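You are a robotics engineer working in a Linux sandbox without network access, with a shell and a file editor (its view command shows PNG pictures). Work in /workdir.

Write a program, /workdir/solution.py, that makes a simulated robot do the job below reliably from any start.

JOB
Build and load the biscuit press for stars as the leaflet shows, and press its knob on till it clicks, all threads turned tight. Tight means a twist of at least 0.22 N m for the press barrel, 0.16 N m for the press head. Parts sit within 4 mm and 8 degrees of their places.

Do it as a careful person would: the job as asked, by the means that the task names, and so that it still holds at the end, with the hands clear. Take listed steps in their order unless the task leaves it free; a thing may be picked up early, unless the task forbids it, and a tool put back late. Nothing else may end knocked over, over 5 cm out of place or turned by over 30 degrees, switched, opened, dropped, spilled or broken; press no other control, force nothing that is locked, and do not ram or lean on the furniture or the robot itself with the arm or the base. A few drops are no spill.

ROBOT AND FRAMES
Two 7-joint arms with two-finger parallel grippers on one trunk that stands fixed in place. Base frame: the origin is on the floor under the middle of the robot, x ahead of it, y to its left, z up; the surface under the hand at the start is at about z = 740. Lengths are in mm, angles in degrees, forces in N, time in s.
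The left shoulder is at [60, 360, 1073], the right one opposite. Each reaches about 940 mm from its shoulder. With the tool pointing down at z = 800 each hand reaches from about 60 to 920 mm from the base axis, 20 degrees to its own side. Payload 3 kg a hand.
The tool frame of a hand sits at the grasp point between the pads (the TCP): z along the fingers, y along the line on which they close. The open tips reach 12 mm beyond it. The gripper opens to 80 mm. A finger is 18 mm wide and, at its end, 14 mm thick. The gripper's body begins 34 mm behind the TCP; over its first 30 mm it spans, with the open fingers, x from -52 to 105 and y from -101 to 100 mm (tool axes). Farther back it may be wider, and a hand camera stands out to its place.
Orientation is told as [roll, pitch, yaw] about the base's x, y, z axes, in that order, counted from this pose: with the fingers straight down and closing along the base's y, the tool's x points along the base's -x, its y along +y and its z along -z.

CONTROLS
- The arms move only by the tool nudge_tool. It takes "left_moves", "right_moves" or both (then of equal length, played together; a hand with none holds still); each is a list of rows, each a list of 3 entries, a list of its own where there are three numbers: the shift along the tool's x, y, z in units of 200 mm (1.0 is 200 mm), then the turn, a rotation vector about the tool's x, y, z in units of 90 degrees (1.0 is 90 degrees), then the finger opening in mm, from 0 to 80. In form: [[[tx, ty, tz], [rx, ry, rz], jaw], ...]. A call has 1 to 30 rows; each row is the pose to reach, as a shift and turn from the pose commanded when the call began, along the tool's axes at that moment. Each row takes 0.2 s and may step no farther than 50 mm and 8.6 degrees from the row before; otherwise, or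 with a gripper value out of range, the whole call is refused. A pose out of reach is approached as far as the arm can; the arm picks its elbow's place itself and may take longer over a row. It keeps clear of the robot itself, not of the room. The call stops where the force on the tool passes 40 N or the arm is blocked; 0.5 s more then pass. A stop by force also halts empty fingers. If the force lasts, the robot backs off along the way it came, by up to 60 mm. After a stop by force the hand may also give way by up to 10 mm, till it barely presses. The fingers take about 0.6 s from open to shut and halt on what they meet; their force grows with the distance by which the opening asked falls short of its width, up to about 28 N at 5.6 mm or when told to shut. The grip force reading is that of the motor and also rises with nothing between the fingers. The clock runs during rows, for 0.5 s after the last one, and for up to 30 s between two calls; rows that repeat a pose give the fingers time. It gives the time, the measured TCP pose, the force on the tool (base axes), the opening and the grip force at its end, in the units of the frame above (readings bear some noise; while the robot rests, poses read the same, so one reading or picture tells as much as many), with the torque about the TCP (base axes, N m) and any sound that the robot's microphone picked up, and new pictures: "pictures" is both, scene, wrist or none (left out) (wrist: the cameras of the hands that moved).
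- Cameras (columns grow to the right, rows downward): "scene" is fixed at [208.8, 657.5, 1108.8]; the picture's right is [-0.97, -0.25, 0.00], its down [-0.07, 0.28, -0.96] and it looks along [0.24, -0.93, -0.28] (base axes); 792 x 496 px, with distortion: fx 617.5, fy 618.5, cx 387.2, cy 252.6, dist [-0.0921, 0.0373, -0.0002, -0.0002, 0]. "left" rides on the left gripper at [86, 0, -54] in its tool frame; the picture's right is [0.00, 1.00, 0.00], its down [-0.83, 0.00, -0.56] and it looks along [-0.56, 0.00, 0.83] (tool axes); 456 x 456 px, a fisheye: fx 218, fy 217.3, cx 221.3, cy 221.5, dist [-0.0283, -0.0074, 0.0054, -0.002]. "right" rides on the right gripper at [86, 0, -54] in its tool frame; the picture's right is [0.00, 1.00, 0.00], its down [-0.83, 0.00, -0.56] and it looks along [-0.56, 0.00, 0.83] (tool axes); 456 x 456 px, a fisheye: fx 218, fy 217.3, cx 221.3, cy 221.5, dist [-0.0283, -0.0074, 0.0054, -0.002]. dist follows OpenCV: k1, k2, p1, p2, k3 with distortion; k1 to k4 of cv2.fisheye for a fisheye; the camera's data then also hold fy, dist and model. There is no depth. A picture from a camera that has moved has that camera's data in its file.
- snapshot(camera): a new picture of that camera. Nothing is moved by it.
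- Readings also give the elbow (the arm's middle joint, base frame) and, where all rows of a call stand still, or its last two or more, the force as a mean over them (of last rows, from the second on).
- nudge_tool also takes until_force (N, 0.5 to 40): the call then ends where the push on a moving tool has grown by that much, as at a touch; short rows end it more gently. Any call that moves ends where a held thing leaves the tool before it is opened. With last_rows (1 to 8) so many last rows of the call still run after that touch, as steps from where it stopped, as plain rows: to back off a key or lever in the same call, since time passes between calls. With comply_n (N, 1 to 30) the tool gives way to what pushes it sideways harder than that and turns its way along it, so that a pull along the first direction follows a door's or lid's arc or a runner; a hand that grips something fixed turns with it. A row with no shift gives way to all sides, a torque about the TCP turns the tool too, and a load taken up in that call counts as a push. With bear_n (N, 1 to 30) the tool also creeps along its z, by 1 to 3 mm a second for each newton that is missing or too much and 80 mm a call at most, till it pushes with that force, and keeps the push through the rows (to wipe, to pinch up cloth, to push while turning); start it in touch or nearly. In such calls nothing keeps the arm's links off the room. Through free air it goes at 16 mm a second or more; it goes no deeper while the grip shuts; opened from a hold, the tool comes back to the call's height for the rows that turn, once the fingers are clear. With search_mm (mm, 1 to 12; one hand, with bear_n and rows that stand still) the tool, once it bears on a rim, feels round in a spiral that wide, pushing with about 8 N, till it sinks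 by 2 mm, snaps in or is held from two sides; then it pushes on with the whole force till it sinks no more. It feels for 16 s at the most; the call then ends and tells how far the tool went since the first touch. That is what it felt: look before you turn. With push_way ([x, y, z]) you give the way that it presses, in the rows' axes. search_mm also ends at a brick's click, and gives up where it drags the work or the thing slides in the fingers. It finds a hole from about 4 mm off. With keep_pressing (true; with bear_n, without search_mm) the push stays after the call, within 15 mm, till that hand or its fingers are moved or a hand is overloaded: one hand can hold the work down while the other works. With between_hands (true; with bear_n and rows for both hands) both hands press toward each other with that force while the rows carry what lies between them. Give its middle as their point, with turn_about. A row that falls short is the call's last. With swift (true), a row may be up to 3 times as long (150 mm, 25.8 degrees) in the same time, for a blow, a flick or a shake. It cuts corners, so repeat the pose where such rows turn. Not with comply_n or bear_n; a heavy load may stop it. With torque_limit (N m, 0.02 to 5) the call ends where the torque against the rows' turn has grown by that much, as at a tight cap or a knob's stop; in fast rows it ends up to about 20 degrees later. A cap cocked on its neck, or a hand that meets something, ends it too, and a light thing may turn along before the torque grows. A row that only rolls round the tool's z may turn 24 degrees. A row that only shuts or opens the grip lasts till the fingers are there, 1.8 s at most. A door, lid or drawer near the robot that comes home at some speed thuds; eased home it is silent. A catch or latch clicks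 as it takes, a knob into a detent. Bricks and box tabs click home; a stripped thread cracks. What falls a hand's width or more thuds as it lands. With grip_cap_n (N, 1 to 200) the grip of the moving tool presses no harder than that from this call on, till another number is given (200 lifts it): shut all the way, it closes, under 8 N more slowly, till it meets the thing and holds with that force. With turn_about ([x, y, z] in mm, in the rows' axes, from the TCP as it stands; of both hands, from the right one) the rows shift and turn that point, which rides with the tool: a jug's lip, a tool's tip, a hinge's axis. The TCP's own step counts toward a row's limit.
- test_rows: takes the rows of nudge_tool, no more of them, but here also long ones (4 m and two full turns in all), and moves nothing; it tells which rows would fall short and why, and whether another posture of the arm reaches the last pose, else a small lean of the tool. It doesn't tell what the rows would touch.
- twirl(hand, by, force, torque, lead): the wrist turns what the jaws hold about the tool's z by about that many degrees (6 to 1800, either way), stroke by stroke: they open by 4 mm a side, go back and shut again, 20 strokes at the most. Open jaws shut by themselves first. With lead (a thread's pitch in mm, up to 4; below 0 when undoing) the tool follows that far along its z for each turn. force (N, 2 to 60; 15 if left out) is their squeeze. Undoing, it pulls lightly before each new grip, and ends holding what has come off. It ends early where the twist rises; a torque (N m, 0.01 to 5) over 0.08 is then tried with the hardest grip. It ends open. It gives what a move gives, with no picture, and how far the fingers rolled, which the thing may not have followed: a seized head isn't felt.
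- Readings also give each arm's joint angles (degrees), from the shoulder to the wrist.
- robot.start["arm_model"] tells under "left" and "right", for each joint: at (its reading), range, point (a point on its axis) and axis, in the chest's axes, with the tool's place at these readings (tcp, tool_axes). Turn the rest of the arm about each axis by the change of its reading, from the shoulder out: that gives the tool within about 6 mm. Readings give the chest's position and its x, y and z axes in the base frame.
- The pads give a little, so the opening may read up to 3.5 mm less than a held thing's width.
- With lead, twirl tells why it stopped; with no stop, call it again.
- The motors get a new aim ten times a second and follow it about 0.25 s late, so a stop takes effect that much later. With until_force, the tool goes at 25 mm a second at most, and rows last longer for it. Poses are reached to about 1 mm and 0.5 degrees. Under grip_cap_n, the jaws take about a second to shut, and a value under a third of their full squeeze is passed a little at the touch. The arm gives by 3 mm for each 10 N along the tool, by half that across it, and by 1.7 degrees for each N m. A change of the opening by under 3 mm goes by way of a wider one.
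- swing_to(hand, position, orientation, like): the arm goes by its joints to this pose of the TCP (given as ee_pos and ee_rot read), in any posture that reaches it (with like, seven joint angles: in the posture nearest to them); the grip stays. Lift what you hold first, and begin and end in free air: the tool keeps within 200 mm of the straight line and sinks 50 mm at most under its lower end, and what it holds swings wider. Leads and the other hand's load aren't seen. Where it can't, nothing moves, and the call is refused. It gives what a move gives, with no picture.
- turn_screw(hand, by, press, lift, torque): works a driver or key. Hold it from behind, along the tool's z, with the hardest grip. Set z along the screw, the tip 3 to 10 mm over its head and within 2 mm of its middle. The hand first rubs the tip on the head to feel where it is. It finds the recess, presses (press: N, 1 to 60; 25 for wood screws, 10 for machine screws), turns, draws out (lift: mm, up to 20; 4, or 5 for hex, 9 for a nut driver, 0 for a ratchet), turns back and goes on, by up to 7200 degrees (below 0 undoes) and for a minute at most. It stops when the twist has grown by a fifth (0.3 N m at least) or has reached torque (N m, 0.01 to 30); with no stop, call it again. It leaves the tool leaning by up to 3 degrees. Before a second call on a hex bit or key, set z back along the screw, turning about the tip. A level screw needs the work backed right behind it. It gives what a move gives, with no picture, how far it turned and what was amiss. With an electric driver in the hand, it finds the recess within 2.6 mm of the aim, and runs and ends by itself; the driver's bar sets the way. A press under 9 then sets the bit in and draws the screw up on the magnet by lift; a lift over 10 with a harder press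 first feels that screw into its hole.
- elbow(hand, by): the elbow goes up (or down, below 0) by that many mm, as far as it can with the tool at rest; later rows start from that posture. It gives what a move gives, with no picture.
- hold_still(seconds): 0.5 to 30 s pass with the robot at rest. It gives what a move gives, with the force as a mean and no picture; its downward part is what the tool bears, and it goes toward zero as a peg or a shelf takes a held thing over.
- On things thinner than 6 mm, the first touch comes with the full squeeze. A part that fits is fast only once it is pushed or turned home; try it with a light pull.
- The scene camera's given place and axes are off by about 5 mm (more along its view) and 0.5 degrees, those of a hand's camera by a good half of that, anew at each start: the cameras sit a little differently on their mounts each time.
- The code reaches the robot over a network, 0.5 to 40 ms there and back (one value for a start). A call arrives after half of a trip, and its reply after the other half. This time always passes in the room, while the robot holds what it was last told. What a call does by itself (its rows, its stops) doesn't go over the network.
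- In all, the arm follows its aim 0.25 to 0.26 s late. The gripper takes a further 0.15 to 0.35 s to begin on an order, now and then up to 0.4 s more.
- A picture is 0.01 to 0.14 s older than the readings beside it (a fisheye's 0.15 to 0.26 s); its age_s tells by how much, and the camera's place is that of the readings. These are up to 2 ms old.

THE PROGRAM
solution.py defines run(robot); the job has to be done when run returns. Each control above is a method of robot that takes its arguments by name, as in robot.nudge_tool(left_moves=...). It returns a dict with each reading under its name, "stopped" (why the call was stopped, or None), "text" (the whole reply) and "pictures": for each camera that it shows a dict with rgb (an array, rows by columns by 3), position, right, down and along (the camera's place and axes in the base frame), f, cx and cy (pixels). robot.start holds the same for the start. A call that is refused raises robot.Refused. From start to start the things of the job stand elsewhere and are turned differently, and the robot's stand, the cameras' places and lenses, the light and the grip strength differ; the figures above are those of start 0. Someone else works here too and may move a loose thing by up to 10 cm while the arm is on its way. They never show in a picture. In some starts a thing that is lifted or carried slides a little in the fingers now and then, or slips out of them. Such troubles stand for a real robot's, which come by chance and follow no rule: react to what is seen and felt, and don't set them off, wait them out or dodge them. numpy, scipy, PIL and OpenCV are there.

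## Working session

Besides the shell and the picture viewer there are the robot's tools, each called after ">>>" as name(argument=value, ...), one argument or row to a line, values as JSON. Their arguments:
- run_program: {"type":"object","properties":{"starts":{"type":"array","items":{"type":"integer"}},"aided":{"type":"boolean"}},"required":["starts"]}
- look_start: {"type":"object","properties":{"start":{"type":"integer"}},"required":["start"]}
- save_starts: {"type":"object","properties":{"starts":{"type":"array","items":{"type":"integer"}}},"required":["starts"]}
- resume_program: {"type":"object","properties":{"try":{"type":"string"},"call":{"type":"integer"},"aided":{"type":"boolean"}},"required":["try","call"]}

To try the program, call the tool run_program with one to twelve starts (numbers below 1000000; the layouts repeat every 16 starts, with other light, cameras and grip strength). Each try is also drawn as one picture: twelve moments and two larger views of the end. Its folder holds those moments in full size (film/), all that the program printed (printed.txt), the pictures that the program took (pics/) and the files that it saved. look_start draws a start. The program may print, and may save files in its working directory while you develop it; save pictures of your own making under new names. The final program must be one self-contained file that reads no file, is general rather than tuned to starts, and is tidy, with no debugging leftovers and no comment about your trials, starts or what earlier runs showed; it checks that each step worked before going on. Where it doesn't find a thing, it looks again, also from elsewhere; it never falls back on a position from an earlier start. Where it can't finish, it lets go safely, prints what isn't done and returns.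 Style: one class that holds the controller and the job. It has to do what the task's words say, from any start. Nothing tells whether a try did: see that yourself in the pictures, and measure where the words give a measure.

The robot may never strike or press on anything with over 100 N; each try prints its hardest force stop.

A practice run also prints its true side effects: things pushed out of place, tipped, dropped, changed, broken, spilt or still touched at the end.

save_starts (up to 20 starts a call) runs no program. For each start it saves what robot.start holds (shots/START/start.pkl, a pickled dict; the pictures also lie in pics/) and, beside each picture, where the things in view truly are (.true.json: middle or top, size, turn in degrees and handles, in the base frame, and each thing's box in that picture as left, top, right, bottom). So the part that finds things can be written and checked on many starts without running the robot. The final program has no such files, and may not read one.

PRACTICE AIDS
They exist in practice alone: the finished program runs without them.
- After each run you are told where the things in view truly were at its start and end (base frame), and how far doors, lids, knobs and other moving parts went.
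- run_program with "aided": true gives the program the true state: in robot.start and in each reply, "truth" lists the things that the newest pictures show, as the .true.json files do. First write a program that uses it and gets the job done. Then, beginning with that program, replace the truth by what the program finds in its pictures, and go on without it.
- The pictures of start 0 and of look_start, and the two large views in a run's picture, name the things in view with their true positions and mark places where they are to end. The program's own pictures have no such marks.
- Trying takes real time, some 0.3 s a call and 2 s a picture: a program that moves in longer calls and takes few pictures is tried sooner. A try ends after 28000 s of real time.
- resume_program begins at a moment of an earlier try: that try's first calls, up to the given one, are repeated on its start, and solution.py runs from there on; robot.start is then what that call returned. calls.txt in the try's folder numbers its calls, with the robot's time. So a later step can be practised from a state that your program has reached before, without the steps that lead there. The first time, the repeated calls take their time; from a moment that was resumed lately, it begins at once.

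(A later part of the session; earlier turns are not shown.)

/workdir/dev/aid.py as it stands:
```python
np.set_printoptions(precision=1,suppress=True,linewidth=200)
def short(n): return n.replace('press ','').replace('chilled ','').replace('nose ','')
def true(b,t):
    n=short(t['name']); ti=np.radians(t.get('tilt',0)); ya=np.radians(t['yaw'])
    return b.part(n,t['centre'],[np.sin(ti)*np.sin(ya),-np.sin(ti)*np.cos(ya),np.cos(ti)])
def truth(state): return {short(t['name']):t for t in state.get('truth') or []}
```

```bash
cd /workdir; ls; ls src dev runs | head -120; wc -l src/*.py; cat dev/mk.sh
```

```text
__pycache__
dev
pics
runs
shots
solution.py
src
start0
tmp
dev:
aid.py
base.py
c1.py
c2.py
cam.py
cls.py
col.py
d1.py
d2.py
data.py
e1.py
e2.py
e3.py
e4.py
e5.py
e6.py
e7.py
ed.py
fk.py
g1.py
h1.py
h2.py
h3.py
kin.py
lay.py
m1.py
mem.py
mk.sh
mv.py
off.py
p1.py
r1.py
t1.py
t10.py
t11.py
t12.py
t13.py
t14.py
t2.py
t3.py
t4.py
t5.py
t6.py
t7.py
t8.py
t9.py
v.py

runs:
002_start0
003_start0
004_start0
005_start0
006_start0
007_start0
008_start0
009_start0
010_start0
010_start16
010_start32
010_start48
011_start0
012_start0
013_start0
014_start0
015_start0
016_start1
016_start2
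016_start3
016_start4
017_start2
018_start1
018_start2
018_start5
018_start7
018_start8
018_start9
019_start0
020_start0
021_start0
022_start0
023_start0
024_start0
025_start0
026_start0
027_start1
027_start2
027_start3
027_start4
027_start5
027_start6
028_start1
028_start11
028_start12
028_start14
028_start2
028_start20
028_start25
028_start5
028_start6
028_start7
028_start8
028_start9
029_start8
030_start8
031_start9
032_start9
033_start10
033_start11
033_start12
033_start13
033_start14
033_start15
033_start4
033_start5
033_start6
033_start7
033_start8
033_start9
   75 src/00_head.py
   13 src/05_init.py
   78 src/10_geo.py
  170 src/20_vis.py
  130 src/22_find.py
  230 src/30_arm.py
  137 src/40_look.py
  228 src/50_grip.py
  138 src/60_screw.py
  194 src/70_job.py
    4 src/90_run.py
 1397 total
#!/bin/bash
# usage: mk.sh [dev scripts]  -> solution.py
cd /workdir
if [ -n "$1" ]; then cat src/[0-8]*.py > solution.py; printf '\n\n' >> solution.py; cat dev/aid.py >> solution.py; for f in "$@"; do cat dev/$f >> solution.py; done; else cat src/*.py | grep -v '# dev$' > solution.py; fi
python3 -m py_compile solution.py
```

```bash
cd /workdir; cat src/00_head.py src/05_init.py src/10_geo.py
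```

```text
"""Build and load the biscuit press for stars, as its leaflet shows.

Lengths are in mm, angles in degrees, forces in N and twists in N m. Every
part is a stack of round pieces, found by matching its outline in the pictures
of the hand cameras. A solid is (centre, frame, size, rounding), with size
(radius, half length) for a cylinder and three half edges for a box.
"""
from functools import partial
from itertools import product
from types import SimpleNamespace as Record

import cv2
import numpy as np
from scipy import ndimage
from scipy.spatial.transform import Rotation

UP = np.array([0.0, 0.0, 1.0])
TOOL_DOWN = np.diag([-1.0, 1.0, -1.0])
HANDS = {'left': 1, 'right': -1}
TABLE, BOARD, DISC_RACK = 740.0, 750.0, 758.0
OPEN, SHUT = 80.0, 0.0
PARKED = {'left': np.array([400.0, 520.0, 1060.0]), 'right': np.array([350.0, -370.0, 1060.0])}

# log(red / green) and log(green / blue), counted from those of the table's wood
HUES = {'wood': (0, 0), 'teal': (-.42, -.42), 'green': (-.47, .14), 'pink': (.21, -.42), 'red': (.8, -.22),
        'rose': (.5, -.29), 'yellow': (.03, .7), 'blue': (-.64, -.76), 'purple': (.1, -.92),
        'pale': (-.19, -.32)}

# pieces: (radius, bottom, top, rounding); rims: (radius, height, the end it is seen from);
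# tilts: how the part can come to rest; grips: (height over the foot, depth beyond the TCP), the best first;
# slant: the best angle between the fingers and the part's axis
DISC = dict(pieces=[(24.5, 0, 6, 2)], rims=[], tilts=[0], grips=[(4.5, 10.5)], slant=0)
DOUGH = dict(pieces=[(20.5, 0, 40, 3.6)], rims=[], tilts=[0, 90], grips=[(31, 5)], slant=0)
SHAPES = {
    'star disc': Record(hues=['yellow'], **DISC),
    'cross disc': Record(hues=['blue'], **DISC),
    'bar disc': Record(hues=['purple'], **DISC),
    'green dough': Record(hues=['green'], **DOUGH),
    'pink dough': Record(hues=['pink'], **DOUGH),
    'head': Record(hues=['red', 'rose'], pieces=[(29, 0, 18, 1), (11, 18, 26, 1)],
                   rims=[(6.7, 26, 1), (25.5, 0, -1)], tilts=[0, 90, 156, 180],
                   grips=[(13.3, 4.4), (9, 4)], slant=45),
    'knob': Record(hues=['dark'], pieces=[(12, 0, 16, .5), (18, 16, 26, 1.5), (13, 24, 30, 3)], rims=[],
                   tilts=[0, 70, 125, 180], grips=[(21, 4), (21, 8)], slant=0),
    'barrel': Record(hues=['pale'], pieces=[(25, 0, 110, .5)], rims=[],
                     tilts=[0, 90], grips=[(97, 2), (75, 5), (50, 5)], slant=0),
    'piston': Record(hues=['pale'], pieces=[(21, 0, 12, .5), (6, 12, 85, .5), (4, 85, 97, .5)], rims=[(21, 12, 1)],
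                     tilts=[0, 100], grips=[(74, 2), (55, 7)], slant=0),
    'ring': Record(hues=['pale'], pieces=[(29, 0, 24, .5)], rims=[(29, 24, 1)],
                   tilts=[0], grips=[(17, 3)], slant=0),
    'body': Record(hues=['pale', 'green', 'pink', 'yellow'], pieces=[(29, 0, 24, .5), (25, 24, 124, .5)],
                   rims=[(29, 24, 1), (25, 124, 1)], tilts=[0, 90], grips=[(111, 2), (85, 5)], slant=0),
}

# The leaflet's order. Heights of a part's foot over the press's: where it is above all that it could meet,
# below which it has surely entered, where it comes to rest, and where it ends when screwed or pressed home.
SEATS = {
    'star disc': Record(inner=True, mouth=24, entered=23.2, rest=8, home=8),
    'barrel': Record(inner=False, mouth=24, entered=22, rest=20, home=14),
    'green dough': Record(inner=True, mouth=124, entered=112, rest=14, home=14),
    'pink dough': Record(inner=True, mouth=124, entered=112, rest=54, home=54),
    'piston': Record(inner=True, mouth=124, entered=100, rest=94, home=94),
    'head': Record(inner=False, mouth=191, entered=121, rest=118, home=112),
    'knob': Record(inner=False, mouth=191, entered=186, rest=179, home=179),
}
PITCH = 3.0
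TWISTS = {'barrel': 0.36, 'head': 0.30}
LEAFLET = Record(width=420, length=328, lean=36)
CELL = 4.0
GRID = np.stack(np.meshgrid(np.arange(240, 1300, CELL), np.arange(-900, 760, CELL), indexing='ij'), -1)


class BiscuitPress:
    """The controller of both arms, and the job."""

    def __init__(self, robot):
        self.robot, self.state = robot, robot.start
        self.jaws = dict.fromkeys(HANDS, OPEN)
        self.held = dict.fromkeys(HANDS)  # each hand's load, in tool axes
        self.mount = {hand: np.zeros(6) for hand in HANDS}
        self.awkward = {hand: [] for hand in HANDS}  # poses that an arm failed to get to
        self.wood, self.last_view = {}, {}
        self.parts, self.lost = {}, {}
        self.base, self.troubles = 'ring', 0
        self.table, self.boards, self.leaflet = None, [], []
        self.room = [self.box([-2000, -2000, 0], [2000, 2000, TABLE])]
        self.body_points = self.surface_points(self.body_solids(), 12)

    # ------------------------------------------------------------ geometry

    @staticmethod
    def unit(v):
        return v / np.maximum(np.linalg.norm(v, axis=-1, keepdims=True), 1e-9)

    @staticmethod
    def turn(degrees):
        """The rotation matrix of a rotation vector."""
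        return Rotation.from_rotvec(degrees, degrees=True).as_matrix()

    @staticmethod
    def angle(a, b):
        return np.degrees(np.arctan2(np.linalg.norm(np.cross(a, b), axis=-1), np.sum(a * b, -1)))

    def swing(self, a, b):
        """The shortest rotation vector that takes direction a to b."""
        return self.unit(np.cross(a, b) + 1e-7 * np.cross(a, [1, 2, 0])) * self.angle(a, b)

    def level(self, azimuth):
        return self.turn(azimuth * UP)[:, 0]

    def aim(self, azimuth, tilt):
        """Tool axes with the fingers tilted towards an azimuth; the camera is on top if tilt > 0."""
        return self.turn((azimuth + 180) * UP) @ self.turn([0, tilt, 0]) @ TOOL_DOWN

    @staticmethod
    def length(name):
        return SHAPES[name].pieces[-1][2]

    def part(self, name, centre, axis=UP):
        return Record(name=name, centre=np.array(centre, float), axis=self.unit(np.array(axis, float)))

    def standing(self, name, place, foot):
        return self.part(name, [place[0], place[1], foot + self.length(name) / 2])

    def moved(self, part, position, axes):
        """A part given in a frame, told in that frame's parent."""
        return self.part(part.name, position + axes @ part.centre, axes @ part.axis)

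    def relative(self, part, position, axes):
        return self.moved(part, -axes.T @ position, axes.T)

    def along(self, part, height):
        """The point on a part's axis at a height over its foot."""
        return part.centre + part.axis * (height - self.length(part.name) / 2)

    def lowest(self, part):
        slant = np.hypot(*part.axis[:2])
        return min(self.along(part, end)[2] - (radius - edge) * slant - edge
                   for radius, bottom, top, edge in SHAPES[part.name].pieces for end in (bottom + edge, top - edge))

    def solids(self, part):
        frame = self.turn(self.swing(UP, part.axis))
        return [(self.along(part, (bottom + top) / 2), frame, np.array([radius, (top - bottom) / 2]), edge)
                for radius, bottom, top, edge in SHAPES[part.name].pieces]

    @staticmethod
    def box(low, high, frame=np.eye(3), origin=0.0):
        low, high = np.array(low, float), np.array(high, float)
        return origin + frame @ (low + high) / 2, frame, np.abs(high - low) / 2, 0.0

    @staticmethod
    def placed(solids, position, axes):
        return [(position + axes @ centre, axes @ frame, size, edge) for centre, frame, size, edge in solids]

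    @staticmethod
    def distance(solids, points):
        """The signed distance of each point from the nearest solid."""
        nearest = np.full(points.shape[:-1], 1e4)
        for centre, frame, size, edge in solids:
            q = np.abs((points - centre) @ frame)
            if len(size) == 2:
                q = np.stack([np.hypot(q[..., 0], q[..., 1]), q[..., 2]], -1)
            q = q - size + edge
            nearest = np.minimum(nearest, np.linalg.norm(np.maximum(q, 0), axis=-1) + np.minimum(q.max(-1), 0) - edge)
        return nearest
```

```bash
cd /workdir; cat src/20_vis.py src/22_find.py
```

```text
    # ------------------------------------------------------------ pictures

    def read_picture(self, hand, picture, position, axes, width):
        """A view: the picture, its camera, each pixel's share of each hue and the pixels free of the hand."""
        rgb = cv2.GaussianBlur(picture['rgb'].astype(np.float32), (0, 0), 0.6)
        log = np.log(rgb + 4)
        hue, light = np.dstack([log[..., 0] - log[..., 1], log[..., 1] - log[..., 2]]), log.mean(2)
        view = Record(hand=hand, picture=picture, rgb=rgb, position=position, axes=axes)
        self.place_camera(view)
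        view.free = self.free_pixels(view, width)
        if hand not in self.wood:
            seen = hue[(view.free > 0) & (hue[..., 0] > 0.05) & (light > 3.3)]
            self.wood[hand] = np.array([np.median(seen[:, 0]), np.percentile(seen[:, 1], 75)])
            for _ in range(5):
                self.wood[hand] = np.median(seen[np.linalg.norm(seen - self.wood[hand], axis=1) < 0.08], 0)
        far = np.array([((hue - np.float32(self.wood[hand] + own)) ** 2).sum(-1) for own in HUES.values()])
        share = np.exp((far.min(0) - far) / 0.025)
        hues = dict(zip(HUES, share / share.sum(0)))
        ground = (far[:2].min(0) < 0.008) & (view.free > 0)
        usual = np.median(light[ground if ground.sum() > 300 else view.free > 0])
        dark = np.clip((usual - light - 0.4) / 0.25, 0, 1)
        hues.update(dark=hues['pale'] * dark, pale=hues['pale'] * (1 - dark), ground=ground)
        view.hues = {name: np.uint8(255 * share) for name, share in hues.items()}
        return view

    def place_camera(self, view):
        """Correct the given camera pose by what is known of the camera's seat on its mount."""
        given = np.array([view.picture[key] for key in ('right', 'down', 'along')], float).T
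        view.eye = np.array(view.picture['position'], float) + given @ self.mount[view.hand][:3]
        view.frame = given @ self.turn(self.mount[view.hand][3:])

    @staticmethod
    def project(view, points):
        q, lens = (points - view.eye) @ view.frame, view.picture
        radius = np.maximum(np.hypot(q[..., 0], q[..., 1]), 1e-9)
        off = np.minimum(np.arctan2(radius, q[..., 2]), 1.5)
        scale = off * np.polyval([*lens['dist'][::-1], 1], off * off) / radius
        return np.stack([lens['f'] * q[..., 0] * scale + lens['cx'], lens['fy'] * q[..., 1] * scale + lens['cy']], -1)

    @staticmethod
    def sample(image, pixels):
        grid = pixels.reshape(len(pixels), -1, 2).astype(np.float32)
        return cv2.remap(image, grid, None, cv2.INTER_LINEAR).reshape(pixels.shape[:-1] + image.shape[2:])

    def mask(self, view, solids):
        """1 where a picture is clear of some solids, else 0."""
        hidden = np.zeros(view.rgb.shape[:2], np.uint8)
        for solid in solids:
            pixels = self.project(view, self.surface_points([solid], 30))
            cv2.fillConvexPoly(hidden, cv2.convexHull(pixels.round().astype(np.int32)), 1)
        return 1 - cv2.dilate(hidden, np.ones((7, 7))).astype(np.float32)

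    def free_pixels(self, view, width):
        free = self.mask(view, self.placed(self.finger_solids(width), view.position, view.axes))
        rows, columns = np.indices(free.shape)
        palm = self.project(view, view.position + np.linspace([19, -130, -33], [19, 130, -33], 27) @ view.axes.T)
        inside = np.hypot(columns - view.picture['cx'], rows - view.picture['cy']) < len(free) / 2 - 12
        return free * inside * (rows < np.interp(columns, *palm.T) - 4)

    def finger_solids(self, width):
        return [self.box([-thick, side * (width / 2 + inner), back], [thick, side * (width / 2 + outer), front])
                for side in (-1, 1)
                for thick, inner, outer, back, front in ((9, 0, 14, -10, 12), (10, 2, 21, -20, -8),
                                                         (11, 6, 28, -36, -18))]

    def outline(self, part, eye, spacing):
        """Points on the edges that a part shows to a camera, their outward normals, and which are on its contour."""
        shape, foot = SHAPES[part.name], self.along(part, 0)
        near = self.unit(np.cross(np.cross(part.axis, eye - foot) + 1e-6, part.axis))
        frame = np.array([near, np.cross(part.axis, near), part.axis])
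        eye = frame @ (eye - foot)
        marks = []  # azimuth, radius, height, the end it is on, rounding, piece
        for index, (radius, bottom, top, edge) in enumerate(shape.pieces):
            radius, bottom, top = radius - edge, bottom + edge, top - edge
            graze = np.arccos(radius / max(eye[0], radius))
            round_ = np.linspace(-np.pi, np.pi, int(6.3 * radius / spacing) + 4, endpoint=False)
            for height, end in ((bottom, -1), (top, 1)):
                shown = (np.abs(round_) > graze) == (end * (eye[2] - height) > 0)
                marks += [(azimuth, radius, height, end, edge, index) for azimuth in round_[shown]]
            count = int((top - bottom) * eye[0] / np.linalg.norm(eye) / spacing) if graze else 0
            marks += [(way * graze, radius, height, 0, edge, index)
                      for way in (-1, 1) for height in np.linspace(bottom, top, count + 2)[1:-1]]
        for radius, height, end in shape.rims:
            if end * (eye[2] - height) >= 0:
                round_ = np.linspace(-np.pi, np.pi, int(6.3 * radius / spacing) + 4, endpoint=False)
                marks += [(azimuth, radius, height, 1e-3, 0, -1) for azimuth in round_]
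        azimuth, radius, height, end, edge, piece = np.array(marks).T
        out = np.stack([np.cos(azimuth), np.sin(azimuth), 0 * azimuth], 1)
        points = radius[:, None] * out + height[:, None] * UP
        ray = self.unit(points - eye)
        normals = self.unit(np.cross(np.where(end[:, None] == 0, UP, np.cross(UP, out)), ray))
        normals *= np.sign(np.sum(normals * (out + end[:, None] * UP), 1, keepdims=True))
        points += edge[:, None] * normals
        shown = np.ones(len(points), bool)
        for index, (radius, bottom, top, edge) in enumerate(shape.pieces if len(shape.pieces) > 1 else ()):
            levels = np.linspace(bottom + edge / 2, top - edge / 2, int(top - bottom) // 3 + 2)
            slope = ray[:, :2] / np.copysign(np.maximum(np.abs(ray[:, 2:]), 0.1), ray[:, 2:])
            passing = points[:, None, :2] + slope[:, None] * (levels - points[:, 2:])[..., None]
            shown &= (piece == index) | (piece < 0) | (np.linalg.norm(passing, axis=-1).min(1) > radius + 0.5)
        return foot + points[shown] @ frame, normals[shown] @ frame, piece[shown] >= 0

    @staticmethod
    def evidence(view, hues):
        """How much each pixel looks like one of some hues, from 0 to 1."""
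        return sum(view.hues[hue] for hue in hues) * np.float32(1 / 255)

    def edges(self, part, view, reach):
        """Outline points and normals, the shift in mm to the picture's edge within reach pixels, and a weight."""
        points, normals, contour = self.outline(part, view.eye, 2.0)
        pixel = np.linalg.norm(points - view.eye, axis=1) / view.picture['f']
        steps = np.arange(-reach - 3, reach + 3.1, 0.5)
        pixels = self.project(view, points[:, None] + normals[:, None] * (pixel[:, None] * steps)[..., None])
        rgb, like = self.sample(view.rgb, pixels), self.sample(self.evidence(view, SHAPES[part.name].hues), pixels)
        own = self.unit((rgb * like[..., None] ** 2).sum((0, 1)))
        change = (rgb[:, 2:] - rgb[:, :-2])[:, 4:-4] / np.sqrt(rgb.mean((1, 2)) + 10)[:, None, None]
        slope = np.linalg.norm(change - 0.85 * (change @ own)[..., None] * own, axis=-1)
        contrast = np.clip(like[:, :-10] + like[:, 2:-8] - like[:, 8:-2] - like[:, 10:], 0, 2) / 2
        liking = np.sqrt(slope) * (0.2 + contrast) * np.exp(-0.5 * (steps[5:-5] / reach) ** 2)
        peak = (slope[:, 1:-1] >= slope[:, :-2]) & (slope[:, 1:-1] > slope[:, 2:])
        best, rows = (liking[:, 1:-1] * peak).argmax(1) + 1, np.arange(len(points))
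        before, top, after = (slope[rows, best + k] for k in (-1, 0, 1))
        shift = steps[5:-5][best] + 0.25 * np.clip((after - before) / np.maximum(2 * top - before - after, 1e-6), -1, 1)
        seen = self.sample(view.free, pixels[:, len(steps) // 2]) > 0.99
        weight = peak.any(1) * np.clip(top / 0.5, 0, 1) * np.where(contour, 0.2 + 0.8 * contrast[rows, best], 1)
        return Record(points=points[seen], normals=normals[seen], shift=(shift * pixel)[seen],
                      pixel=pixel[seen], weight=weight[seen])

    def fit(self, parts, views, play, lean, frame=np.eye(3), reaches=(6, 4, 3, 2, 2), mounts=False):
        """Move parts (and, if asked, the camera mounts) till their outlines lie on the pictures' edges.

        play and lean tell how far they may shift along the frame's axes and tilt about them.
        """
        first = [self.part(part.name, part.centre, part.axis) for part in parts]
        parts = [self.part(part.name, part.centre, part.axis) for part in parts]
        size = 6 * len(parts) + 12
        stiff = np.r_[np.tile(np.r_[np.ones(3) * play, np.ones(3) * lean], len(parts)), np.tile([3] * 3 + [0.4] * 3, 2)] ** -2.0
        for reach in reaches:
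            rows, shifts, weights = [], [], []
            for (index, part), view in product(enumerate(parts), views):
                edge = self.edges(part, view, reach)
                row, at = np.zeros((len(edge.shift), size)), size - 9 - 3 * HANDS[view.hand]
                row[:, 6 * index:6 * index + 3] = edge.normals @ frame
                row[:, 6 * index + 3:6 * index + 6] = np.radians(np.cross(edge.points - part.centre, edge.normals)) @ frame
                if mounts:
                    row[:, at:at + 3] = -edge.normals @ view.frame
                    row[:, at + 3:at + 6] = -np.radians(np.cross(edge.points - view.eye, edge.normals)) @ view.frame
                rows.append(row / edge.pixel[:, None])
                shifts.append(edge.shift / edge.pixel)
                weights.append(edge.weight)
            owner = np.repeat(np.repeat(np.arange(len(parts)), len(views)), [len(row) for row in rows])
            rows, shifts, weights = np.concatenate(rows), np.concatenate(shifts), np.concatenate(weights)
            gone = np.concatenate([np.r_[(new.centre - old.centre) @ frame, self.swing(old.axis, new.axis) @ frame]
                                   for old, new in zip(first, parts)] + [self.mount[hand] for hand in HANDS])
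            step = np.zeros(size)
            for scale in (reach / 2, reach / 3, reach / 4):
                trust = weights / (1 + ((shifts - rows @ step) / scale) ** 2) ** 2
                step = np.linalg.solve((rows.T * trust) @ rows + np.diag(stiff), (rows.T * trust) @ shifts - stiff * gone)
            for index, part in enumerate(parts):
                part.centre = part.centre + frame @ step[6 * index:6 * index + 3]
                part.axis = self.turn(frame @ step[6 * index + 3:6 * index + 6]) @ part.axis
                mine = owner == index
                part.support = np.sum((weights * np.exp(-((shifts - rows @ step) / 0.8) ** 2))[mine])
                part.match = part.support / (mine.sum() + 10)
            if mounts:
                for hand, change in zip(HANDS, step[-12:].reshape(2, 6)):
                    self.mount[hand] = self.mount[hand] + change
                for view in views:
                    self.place_camera(view)
        return parts

    # ------------------------------------------------------------ finding things

    def chart(self, views, hues, height, grid=GRID, hidden=()):
        """The share of some hues over a level plane, near views counting most and hidden solids not at all."""
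        points = np.dstack([grid, np.full(grid.shape[:2], height)]).astype(np.float32)
        total, weights = 0, 1e-3
        for view in views:
            pixels, image = self.project(view, points), self.evidence(view, hues) * self.mask(view, hidden)
            weight = self.sample(view.free, pixels) * (300 / np.linalg.norm(points - view.eye, axis=-1)) ** 2
            total, weights = total + weight * self.sample(image, pixels), weights + weight
        return total / weights

    def map_room(self, views):
        """Find the table with the walls along it, the boards and the leaflet."""
        def patches(hue, height):
            mask = ndimage.binary_opening(self.chart(views, [hue], height) > 0.6, np.ones((3, 3)))
            labels, count = ndimage.label(mask)
            return sorted((GRID[labels == k + 1] for k in range(count)), key=len, reverse=True)

        table = np.concatenate([patch for patch in patches('ground', TABLE) if len(patch) * CELL ** 2 > 2e4])
        self.table = low, high = np.percentile(table, [0.05, 99.95], axis=0)
        walls = [self.box([-2000, -2000, 0], [2000, low[1], 3000]), self.box([high[0], -2000, 0], [3000, 2000, 3000])]
        self.boards = []
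        for patch in patches('teal', BOARD):
            if len(patch) * CELL ** 2 > 1e4:
                centre, size, yaw = cv2.minAreaRect(patch.astype(np.float32))
                half = np.array(size) / 2 + CELL
                self.boards.append(self.box([*-half, TABLE], [*half, BOARD], self.turn(yaw * UP), [*centre, 0]))

        paper = self.chart(views, ['pale', 'dark'], TABLE)
        cells = np.stack(np.meshgrid(*[np.arange(-70, 71) * CELL] * 2, [0], indexing='ij'), -1)[:, :, 0]
        found = []
        for yaw in range(-30, 31, 2):
            deep, wide = np.abs(cells @ self.turn(yaw * UP) - [15, 0, 0]).T[:2].swapaxes(1, 2)
            inside = (deep < 15) & (wide < LEAFLET.width / 2)
            around = ~inside & (np.abs((cells @ self.turn(yaw * UP))[..., 0]) < 30) & (wide < LEAFLET.width / 2 + 30)
            score = cv2.filter2D(paper, -1, inside / inside.sum() - around / around.sum())
            score[((GRID < low) | (GRID > high - [100, 0])).any(-1)] = 0
            found.append((score.max(), yaw, GRID.reshape(-1, 2)[score.argmax()]))
        score, yaw, foot = max(found, key=lambda entry: entry[0])
        if score > 0.4:
            frame, foot, side = self.turn(yaw * UP), np.array([*foot, TABLE]), LEAFLET.width / 2 + 5
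            self.leaflet = [self.box([-2, -side, 0], [12, side, LEAFLET.length], frame @ self.turn([0, LEAFLET.lean, 0]), foot),
                            self.box([0, -side, 0], [220, side, 3], frame, foot)]
        self.room[1:] = walls + self.boards + self.leaflet

    def on_axis(self, part, within=20):
        """Whether a part is on, in or over the press."""
        return np.linalg.norm((part.centre - self.parts[self.base].centre)[:2]) < within

    def together(self, name):
        """The names of a part and, if it is the press's foot, of all that is on or in it."""
        if name != self.base or name not in self.parts:
            return [name]
        return [part.name for part in self.parts.values() if self.on_axis(part)]

    def rivals(self, name):
        """The solids of all the other parts."""
        own = self.together(name)
        return [solid for part in self.parts.values() if part.name not in own for solid in self.solids(part)]

    def seeds(self, name, views, near):
        """Places on the table where the pictures show a spot of the part's colour."""
        wanted = ((GRID > self.table[0] + [10, 40]) & (GRID < self.table[1] - 40)).all(-1)
        if near is not None:
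            wanted &= np.linalg.norm(GRID - near[:2], axis=-1) < 160
        if not wanted.any():
            return []
        window = ndimage.find_objects(ndimage.binary_dilation(wanted, iterations=12).astype(int))[0]
        grid, radius = GRID[window], max(piece[0] for piece in SHAPES[name].pieces)
        points = np.dstack([grid, np.full(grid.shape[:2], TABLE + 15)])
        chart = self.chart(views, SHAPES[name].hues, TABLE + 18, grid, self.leaflet)
        unwanted = ~wanted[window] | (self.distance(self.leaflet, points) < 20) | (self.distance(self.rivals(name), points) < 5)
        chart[unwanted] = 0
        disc = cv2.getStructuringElement(cv2.MORPH_ELLIPSE, (2 * int(radius / CELL) + 1,) * 2)
        chart = cv2.filter2D(chart, -1, disc / disc.sum()) - 0.7 * cv2.blur(chart, (25, 25))
        peaks = (chart == ndimage.maximum_filter(chart, 13)) & (chart > 0.04) & ~unwanted
        return grid[peaks][np.argsort(-chart[peaks])][:6]

    def resting(self, name, place):
        """The ways in which a part can rest on the table at a place."""
        for tilt in SHAPES[name].tilts:
            for azimuth in range(0, 180 if self.two_ended(name) else 360, 15 if self.length(name) > 50 else 45):
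                part = self.part(name, [*place, 0], self.turn(tilt * self.level(azimuth)) @ UP)
                yield self.part(name, [*place, TABLE - self.lowest(part)], part.axis)
                if tilt % 180 == 0:
                    break

    @staticmethod
    def two_ended(name):
        return len(SHAPES[name].pieces) == 1 and name != 'ring'

    def slide(self, part, views, offsets):
        """The offset at which the part's colour ends best at its outline, and how well."""
        total, count = 0, 10
        for view in views:
            points, normals, _ = self.outline(part, view.eye, 5.0)
            points = np.concatenate([points - 2.5 * normals, points + 3.5 * normals])
            pixels = self.project(view, points)
            slopes = np.stack([self.project(view, points + axis) - pixels for axis in np.eye(3)], 1)
            pixels = pixels + (offsets @ slopes.swapaxes(0, 1).reshape(3, -1)).reshape(len(offsets), -1, 2)
            inner, outer = np.split(self.sample(self.evidence(view, SHAPES[part.name].hues), pixels), 2, 1)
            free = np.minimum(*np.split(self.sample(view.free, pixels), 2, 1))
            total, count = total + ((inner - outer) * free).sum(1), count + free.sum(1)
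        best = np.argmax(total / count)
        return (total / count)[best], self.part(part.name, part.centre + offsets[best], part.axis)

    def nearest_views(self, views, point, count):
        seeing = [view for view in views if self.sample(view.free, self.project(view, point[None]))[0] > 0.5]
        return sorted(seeing, key=lambda view: np.linalg.norm(view.eye - point))[:count]

    def search(self, name, views, near=None):
        """The best match for a loose part in some views, or None if none is good."""
        span = np.arange(-1, 1.01, 0.1) * max(20, self.length(name) / 2.6)
        grounds = np.array([TABLE, BOARD, DISC_RACK][:2 + ('disc' in name)])
        offsets, guesses = np.array(list(product(span, span, grounds - TABLE))), []
        for place in self.seeds(name, views, near):
            seeing = self.nearest_views(views, np.array([*place, TABLE + 20]), 4)
            if len(seeing) > 1:
                guesses += [self.slide(part, seeing, offsets) + (seeing,) for part in self.resting(name, place)]
        found = []
        for _, guess, seeing in sorted(guesses, key=lambda entry: -entry[0]):
            if len(found) < 6 and all(np.linalg.norm(guess.centre - old.centre) > 12 or self.angle(guess.axis, old.axis) > 40
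                                      for old, _ in found) and self.distance(self.rivals(name) + self.leaflet, guess.centre) > 8:
                found.append((guess, self.fit([guess], seeing, (10, 10, 5), 10, reaches=(4, 3, 2, 2))[0]))
        for _, part in found:
            gap = self.distance(self.room, self.surface_points(self.solids(part), 5)).min()
            part.match *= 0.5 + 0.5 * np.exp(-(gap / 8) ** 2) if gap < 0 or 'disc' not in name else 1
        return max((part for _, part in found if part.match > 0.24), key=lambda part: part.match, default=None)
```

```bash
cd /workdir; cat src/30_arm.py src/40_look.py
```

```text
    # ------------------------------------------------------------ the arms' shape and reach

    def body_solids(self):
        """The hand without its fingers, in tool axes."""
        return [self.box([-19, -101, -60], [19, 101, -34]), self.box([-28, -101, -105], [28, 101, -60]),
                self.box([-52, -17, -84], [-28, 17, -44]), self.box([-30, 0, -150], [30, 90, -105]),
                self.box([-15, -14, -14], [15, 14, 14], self.turn([0, 50, 0]), [88, 0, -67]),
                self.box([-32, -9, -6], [32, 9, 6], self.turn([0, -23, 0]), [52, 0, -84])]

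    @staticmethod
    def surface_points(solids, spacing):
        points = []
        for centre, frame, size, _ in solids:
            half = size if len(size) == 3 else size[[0, 0, 1]]
            grid = np.array(list(product(*(np.linspace(-1, 1, int(2 * h / spacing) + 2) for h in half))))
            grid = grid[np.abs(grid).max(1) == 1]
            if len(size) == 2:
                grid[:, :2] *= (np.abs(grid[:, :2]).max(1) / np.maximum(np.hypot(*grid[:, :2].T), 1e-9))[:, None]
            points.append(centre + grid * half @ frame.T)
        return np.concatenate(points)

    def posture(self, hand, position, axes):
        """Elbow, wrist and the least margin to a joint's end (about in degrees) with the elbow up."""
        mirror = np.array([1, -HANDS[hand], 1])
        shoulder, tool = np.array([60, -360, 1073]), axes * mirror[:, None] * mirror
        flange = position * mirror - 207 * tool[..., 2]
        crank = self.unit(shoulder + 300 * UP - flange)
        for _ in range(5):
            wrist = flange + 88 * crank
            span = np.linalg.norm(wrist - shoulder, axis=-1, keepdims=True)
            way = (wrist - shoulder) / span
            hinge = self.unit(np.cross(UP, way))
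            foot = np.clip((327 ** 2 - 393 ** 2 + span ** 2) / (2 * span), -327, 327)
            elbow = shoulder + foot * way + np.sqrt(327 ** 2 - foot ** 2) * np.cross(way, hinge)
            forearm = self.unit(wrist - elbow)
            forearm = self.unit(forearm + 0.215 * np.cross(hinge, forearm))
            pivot = self.unit(np.cross(forearm, tool[..., 2]))
            crank = np.cross(pivot, tool[..., 2])
        bend = self.angle(forearm, tool[..., 2])
        spin = np.degrees(np.arctan2(-np.sum(crank * tool[..., 1], -1), np.sum(crank * tool[..., 0], -1)))
        margin = np.min([164 - self.angle(hinge, pivot), 164 - np.abs((spin + 225) % 360 - 180), 170 - bend,
                         2 * (bend - 8), 716 - span[..., 0], span[..., 0] - 230], 0)
        return elbow * mirror, wrist * mirror, margin

    def limbs(self, hand, position, axes):
        """Balls (centres, radii) that fill the arm from the hand to the elbow."""
        elbow, wrist, _ = self.posture(hand, position, axes)
        flange = position - np.outer([150, 180, 210, 240], axes[:, 2])
        return np.concatenate([flange, np.linspace(wrist, elbow, 8)]), np.array([50] * 4 + [62] * 8)

    def obstacles(self, hand, but=None, parked=False):
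        """The room, the parts but one, and the other arm as it is now or as it will be when parked."""
        other, parts = self.other(hand), [part for part in self.parts.values() if part.name != but]
        if self.held[other] and not parked:
            parts.append(self.load(other))
        pose, width = ((PARKED[other], TOOL_DOWN), OPEN) if parked else (self.pose(other), self.reading(other, 'width'))
        return self.room + [solid for part in parts for solid in self.solids(part)] + self.arm_solids(other, *pose, width)

    def arm_solids(self, hand, position, axes, width):
        balls = [(centre, np.eye(3), np.full(3, radius), radius) for centre, radius in zip(*self.limbs(hand, position, axes))]
        return balls + self.placed(self.body_solids() + self.finger_solids(width), position, axes)

    def gaps(self, hand, poses, width, solids, load=None):
        """The least gap between each solid and the arm, with its load, over some poses."""
        shape = [self.body_points, self.surface_points(self.finger_solids(width), 7)]
        shape = np.concatenate(shape + ([self.surface_points(self.solids(load), 10)] if load else []))
        least = np.full(len(solids), np.inf)
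        for position, axes in poses:
            centres, radii = self.limbs(hand, position, axes)
            points = position + shape @ axes.T
            for index, solid in enumerate(solids):
                gap = self.distance([solid], np.r_[centres, [position - 60 * axes[:, 2]]]) - np.r_[radii, 200]
                near = self.distance([solid], points).min() if gap[-1] < 40 else gap[-1]
                least[index] = min(least[index], gap[:-1].min(), near)
        return least

    def clearance(self, hand, poses, width, solids, load=None):
        return self.gaps(hand, poses, width, solids, load).min()

    def margins(self, hand, positions, axes):
        margin = self.posture(hand, positions, axes)[2]
        for failed in self.awkward[hand]:
            margin = np.where(self.apart((positions, axes), failed) < 100, 0, margin)
        return margin

    def margin(self, hand, poses):
        return self.margins(hand, *map(np.array, zip(*poses))).min()

    def apart(self, one, other):
        """The distance between two poses, a degree counting as 4 mm."""
        return np.linalg.norm(one[0] - other[0], axis=-1) + 4 * self.angle(one[1].swapaxes(-1, -2), other[1].T).max(-1)

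    # ------------------------------------------------------------ moving

    @staticmethod
    def other(hand):
        return 'left' if hand == 'right' else 'right'

    def reading(self, hand, what):
        return np.array(self.state[f'{hand}_{what}'], float)

    def pose(self, hand):
        axes = Rotation.from_euler('xyz', self.reading(hand, 'ee_rot'), degrees=True).as_matrix()
        return self.reading(hand, 'ee_pos'), axes @ TOOL_DOWN

    def load(self, hand):
        """Where a hand's load is now."""
        return self.moved(self.held[hand], *self.pose(hand))

    def line(self, start, end, step=40.0, long_way=False):
        """Poses from one pose to another, with the fingers' tilt and their spin changing evenly."""
        tilts = [self.swing(-UP, axes[:, 2]) for _, axes in (start, end)]
        flat = [self.turn(-tilt) @ axes for tilt, (_, axes) in zip(tilts, (start, end))]
        spin = Rotation.from_matrix(flat[1] @ flat[0].T).as_rotvec(degrees=True)[2]
        spin -= long_way * np.copysign(360, spin)
        count = 1 + int(max(np.linalg.norm(end[0] - start[0]) / step, (abs(spin) + np.linalg.norm(tilts[1] - tilts[0])) / 8))
        return [(start[0] + (end[0] - start[0]) * t,
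                 self.turn(tilts[0] + (tilts[1] - tilts[0]) * t) @ self.turn(spin * t * UP) @ flat[0])
                for t in np.arange(1, count + 1) / count]

    def rows(self, hand, poses):
        position, axes = self.pose(hand)
        return {hand + '_moves': [[(axes.T @ (p - position) / 200).tolist(),
                                   (Rotation.from_matrix(axes.T @ a).as_rotvec(degrees=True) / 90).tolist(),
                                   float(self.jaws[hand])] for p, a in poses]}

    def nudge(self, hand, poses, may_stop=None, **options):
        """Play some poses. Returns whether they were ended early for a reason that was allowed for."""
        for first in range(0, len(poses), 20):
            batch = poses[first:first + 20]
            if first:
                batch = self.line(self.pose(hand), batch[0]) + batch[1:]
            self.state = self.robot.nudge_tool(**self.rows(hand, batch), **options)
            if self.held[hand] and (self.reading(hand, 'width') < 4 or 'left the tool' in str(self.state['stopped'])):
                name = self.held[hand].name
                self.lost[name], self.held[hand] = self.load(hand), None
                raise LookupError(f'the {name} slipped out of the fingers')
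            if self.state['stopped']:
                if options.keys() & {'until_force', 'torque_limit'} or may_stop and may_stop in self.state['stopped']:
                    return True
                raise LookupError(f'the {hand} arm was {self.state["stopped"]}')
        return False

    def move(self, hand, position, axes=None, step=40.0, **options):
        start = self.pose(hand)
        return self.nudge(hand, self.line(start, (position, start[1] if axes is None else axes), step), **options)

    def shift(self, hand, offset, step=40.0, **options):
        return self.move(hand, self.pose(hand)[0] + offset, None, step, **options)

    def settle(self, hand, position, axes, within=0.4):
        """Close in on a pose until the readings agree with it."""
        for _ in range(5):
            now = self.pose(hand)
            if np.linalg.norm(now[0] - position) < within and self.angle(now[1].T, axes.T).max() < 0.5:
                return
            self.move(hand, now[0] + 0.85 * (position - now[0]), axes, 15)
        self.check_arrival(hand, (position, axes), 9)

    def check_arrival(self, hand, goal, within):
        if self.apart(self.pose(hand), goal) > within:
            self.awkward[hand].append(goal)
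            raise LookupError(f'the {hand} arm fell short')

    def set_jaws(self, hand, opening):
        self.jaws[hand] = opening
        self.nudge(hand, [self.pose(hand)] * 2)

    def route(self, hand, goal):
        """Poses that lead to a goal by the lowest way that is clear of everything and easy on the wrist."""
        start, solids, load = self.pose(hand), self.obstacles(hand), self.held[hand]
        width = max(self.reading(hand, 'width'), self.jaws[hand])
        enough_gap = 30 if load else 20
        enough_margin = 30 if self.angle(start[1][:, 2], goal[1][:, 2]) > 40 else 5
        ways = []
        for height in np.arange(min(start[0][2], goal[0][2]), 1110, 25):
            rise, fall = ((np.maximum(position, [-np.inf, -np.inf, height]), axes) for position, axes in (start, goal))
            via = (rise[0] + fall[0]) / 2, self.turn(self.swing(start[1][:, 2], -UP)) @ start[1]
            across = [first + self.line(then, fall, long_way=long_way)
                      for first, then in (([], rise), (self.line(rise, via), via)) for long_way in (False, True)]
            across = max(across, key=lambda poses: min(self.margin(hand, poses), 30) - 0.2 * len(poses))
            lack = max(enough_margin - self.margin(hand, across), 0)
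            lack += 3 * max(enough_gap - self.clearance(hand, across[:-1] or across, width, solids, load), 0)
            ways.append((lack, self.line(start, rise, 30) + across + self.line(fall, goal, 30)))
            if not lack:
                break
        poses = min(ways, key=lambda way: way[0])[1]
        ends = self.clearance(hand, [start, goal], width, solids, load)
        if self.clearance(hand, poses, width, solids, load) < min(ends - 2, 2):
            self.awkward[hand].append(goal)
            raise LookupError(f'the {hand} arm has no clear way')
        return poses

    def travel(self, hand, position, axes):
        """Go to a pose through free air, and keep the elbow up on the way."""
        goal = np.array(position, float), axes
        for _ in range(2):
            poses = self.route(hand, goal)
            for first in range(0, len(poses), 12):
                batch = poses[first:first + 12]
                blocked = self.nudge(hand, self.line(self.pose(hand), batch[0]) + batch[1:], may_stop='blocked')
                self.raise_elbow(hand)
                if blocked:
                    break
            if self.apart(self.pose(hand), goal) < 25:
                break
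        self.check_arrival(hand, goal, 25)

    def raise_elbow(self, hand):
        sag = self.posture(hand, *self.pose(hand))[0][2] - self.reading(hand, 'elbow')[2]
        if sag > 25:
            self.state = self.robot.elbow(hand=hand, by=float(sag))

    def park(self, hand):
        if self.apart(self.pose(hand), (PARKED[hand], TOOL_DOWN)) > 30:
            self.travel(hand, PARKED[hand], TOOL_DOWN)

    def look(self, hand):
        """A view from a hand's camera. What the hand holds is masked; view.load is a view without that mask."""
        self.nudge(hand, [self.pose(hand)], pictures='wrist')
        view = self.read_picture(hand, self.state['pictures'][hand], *self.pose(hand), self.reading(hand, 'width'))
        other = self.other(hand)
        if np.linalg.norm(self.pose(other)[0] - view.position) < 200:
            solids = self.body_solids() + self.finger_solids(self.reading(other, 'width'))
            view.free = view.free * self.mask(view, self.placed(solids, *self.pose(other)))
        if self.held[hand]:
            view.load = Record(**vars(view))
            view.free = view.free * self.mask(view, self.solids(self.load(hand)))
        self.last_view[hand] = view
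        return view

    # ------------------------------------------------------------ looking

    def survey(self):
        """Views of the whole table from above."""
        views = []
        for hand, side in HANDS.items():
            self.park(self.other(hand))
            for x, y in ((430, 330), (660, 330), (660, 90), (430, 90)):
                self.travel(hand, [x, y * side, 1000 + 50 * bool(self.held[hand] or self.base == 'body')], TOOL_DOWN)
                views.append(self.look(hand))
        return views

    def bearing(self, hand, point):
        """The azimuth of a point as seen from a shoulder."""
        return np.degrees(np.arctan2(point[1] - 360 * HANDS[hand], point[0] - 60))

    def look_at(self, hand, point, offset, swivel=0, tilt=0):
        """A view with the point at about an offset in tool axes, from the nearest pose that is clear and in reach."""
        self.park(self.other(hand))
        solids, home = self.obstacles(hand), 180 + self.bearing(hand, point)
        changes = product((0, 30, -30, 60, -60), (0, -20, 20, -35), (0, 30, 60, 100, 150))
        for more, lean, back in sorted(changes, key=lambda change: np.abs(change) @ [1, 2.5, 1]):
            axes = self.aim(home - HANDS[hand] * (swivel + more), tilt + lean)
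            pose = point - axes @ (offset + back * UP), axes
            if self.margin(hand, [pose]) > 12 and self.clearance(hand, [pose], OPEN, solids, self.held[hand]) > 20:
                self.travel(hand, *pose)
                return self.look(hand)
        raise LookupError(f'the {hand} hand has no place to look from')

    def close_views(self, hand, part, height=55):
        top = np.array([*part.centre[:2], 2 * part.centre[2] - self.lowest(part)])
        return [self.look_at(hand, top, (25, side, height)) for side in (-45, 45)]

    def shows(self, view, part):
        """How well a view bears out a part's pose."""
        return self.fit([part], [view], 1, 1, reaches=(3, 2))[0].match

    def note(self, part):
        """Remember where a part is. What is on the press goes with its foot."""
        for name in self.together(part.name):
            if name != part.name:
                self.parts[name].centre[:2] += (part.centre - self.parts[part.name].centre)[:2]
        if part.name == 'barrel':
            part.axis = part.axis * np.copysign(1, part.axis @ self.barrel_way(part))
        self.parts[part.name] = part
        self.lost.pop(part.name, None)
        return part

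    def barrel_way(self, barrel):
        """Roughly where the barrel's top points. Its ends look alike, but only the top takes the head.

        It lies as it lay before, or with its foot towards the place from which it has toppled.
        """
        board = min(self.boards, key=lambda board: self.distance([board], barrel.centre), default=[barrel.centre])
        before = self.lost.get('barrel') or self.parts.get('barrel') or self.part('barrel', board[0])
        return before.axis + (barrel.centre - before.centre) * [1, 1, 0] / 150

    def guide(self):
        """The part by which the press is seen best."""
        part = self.parts['head' if 'head' in self.together(self.base) else self.base]
        return self.standing(part.name, part.centre, self.lowest(part))

    def sight_press(self, views):
        """Correct the press's place by some views; a flat view tells little of its range. Returns whether they show it."""
        guide = self.guide()
        seen = self.fit([guide], views, (3, 3, 0.01), 0.01, reaches=(5, 4, 3, 2, 2))[0]
        print('       sight', seen.name, seen.centre - guide.centre, round(seen.match, 2))  # dev
        if seen.match > 0.17:
            ray = self.unit(seen.centre - views[0].eye)
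            place = seen.centre - max(1 - 3 * ray[2] ** 2, 0) * ((seen.centre - guide.centre) @ ray) * ray
            self.note(self.standing(self.base, place, self.ground(place)))
        return seen.match > 0.17

    def nearest_hand(self, point, at_work='right'):
        return at_work if point[1] * HANDS[at_work] > -50 else self.other(at_work)

    def locate(self, name, hand=None):
        """Find a part by two close views: where it was last seen, else from higher up, else anywhere on the table."""
        misses = int(name in self.lost)
        if misses:
            self.parts[name] = self.standing(name, self.lost[name].centre, TABLE)
        for _ in range(7):
            if name not in self.parts or misses == 2:
                found, misses = self.search(name, self.survey()), 0
                if not found:
                    continue
                self.note(found)
            old = self.parts[name]
            views = self.close_views(hand or self.nearest_hand(old.centre), old, 150 if misses else 55)
            part = self.search(name, views, old.centre)
            if part:
                self.note(part)
                steady = min(self.shows(view, part) for view in views) > 0.5 * part.match
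                if steady and not misses and np.linalg.norm(part.centre - old.centre) < 30:
                    self.check_neighbours(part, views)
                    return part, views
            misses = 0 if part else misses + 1
        raise RuntimeError(f'the {name} is nowhere to be seen')

    def check_neighbours(self, part, views):
        """Look for the things round a part again if they aren't where they were."""
        inside = set(self.together(self.base)) - {self.base}
        for name, other in list(self.parts.items()):
            if name != part.name and name not in inside and np.linalg.norm(other.centre - part.centre) < 260:
                if self.fit([other], views, 3, 3, reaches=(4, 3, 2))[0].match < 0.2:
                    found = self.search(name, views, other.centre)
                    if found and found.match > 0.35:
                        self.note(found)

    def take_stock(self):
        """Map the room, find the parts, and learn from the coloured ones how the cameras sit on their mounts."""
        views = self.survey()
        self.map_room(views)
        self.find_all(views)
        for hand, side in HANDS.items():
            for _ in range(3):
                mark = min(self.marks(), key=lambda part: np.linalg.norm(part.centre[:2] - [500, 150 * side]))
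                close = [self.look_at(hand, mark.centre, *way) for way in
                         (((0, -40, 130), 0, 25), ((10, 30, 100), -80, 20), ((20, 0, 70), 0, 0),
                          ((40, -30, 110), 80, -20), ((10, 0, 100), 160, 20))]
                marks = self.fit(self.marks(), views + close, 10, 5, reaches=(8, 6, 4, 3, 2, 2), mounts=True)
                self.parts.update((part.name, part) for part in marks)
                if min(self.shows(view, self.parts[mark.name]) for view in close) > 0.3:
                    views += close
                    break
                self.locate(mark.name, hand)
        self.find_all(views[:8], [part.name for part in marks])

    def marks(self):
        return [part for name, part in self.parts.items() if not {'pale', 'dark'} & set(SHAPES[name].hues)]

    def find_all(self, views, known=()):
        for name in SHAPES:
            found = name != 'body' and name not in known and self.search(name, views)
            if found:
                self.note(found)
```

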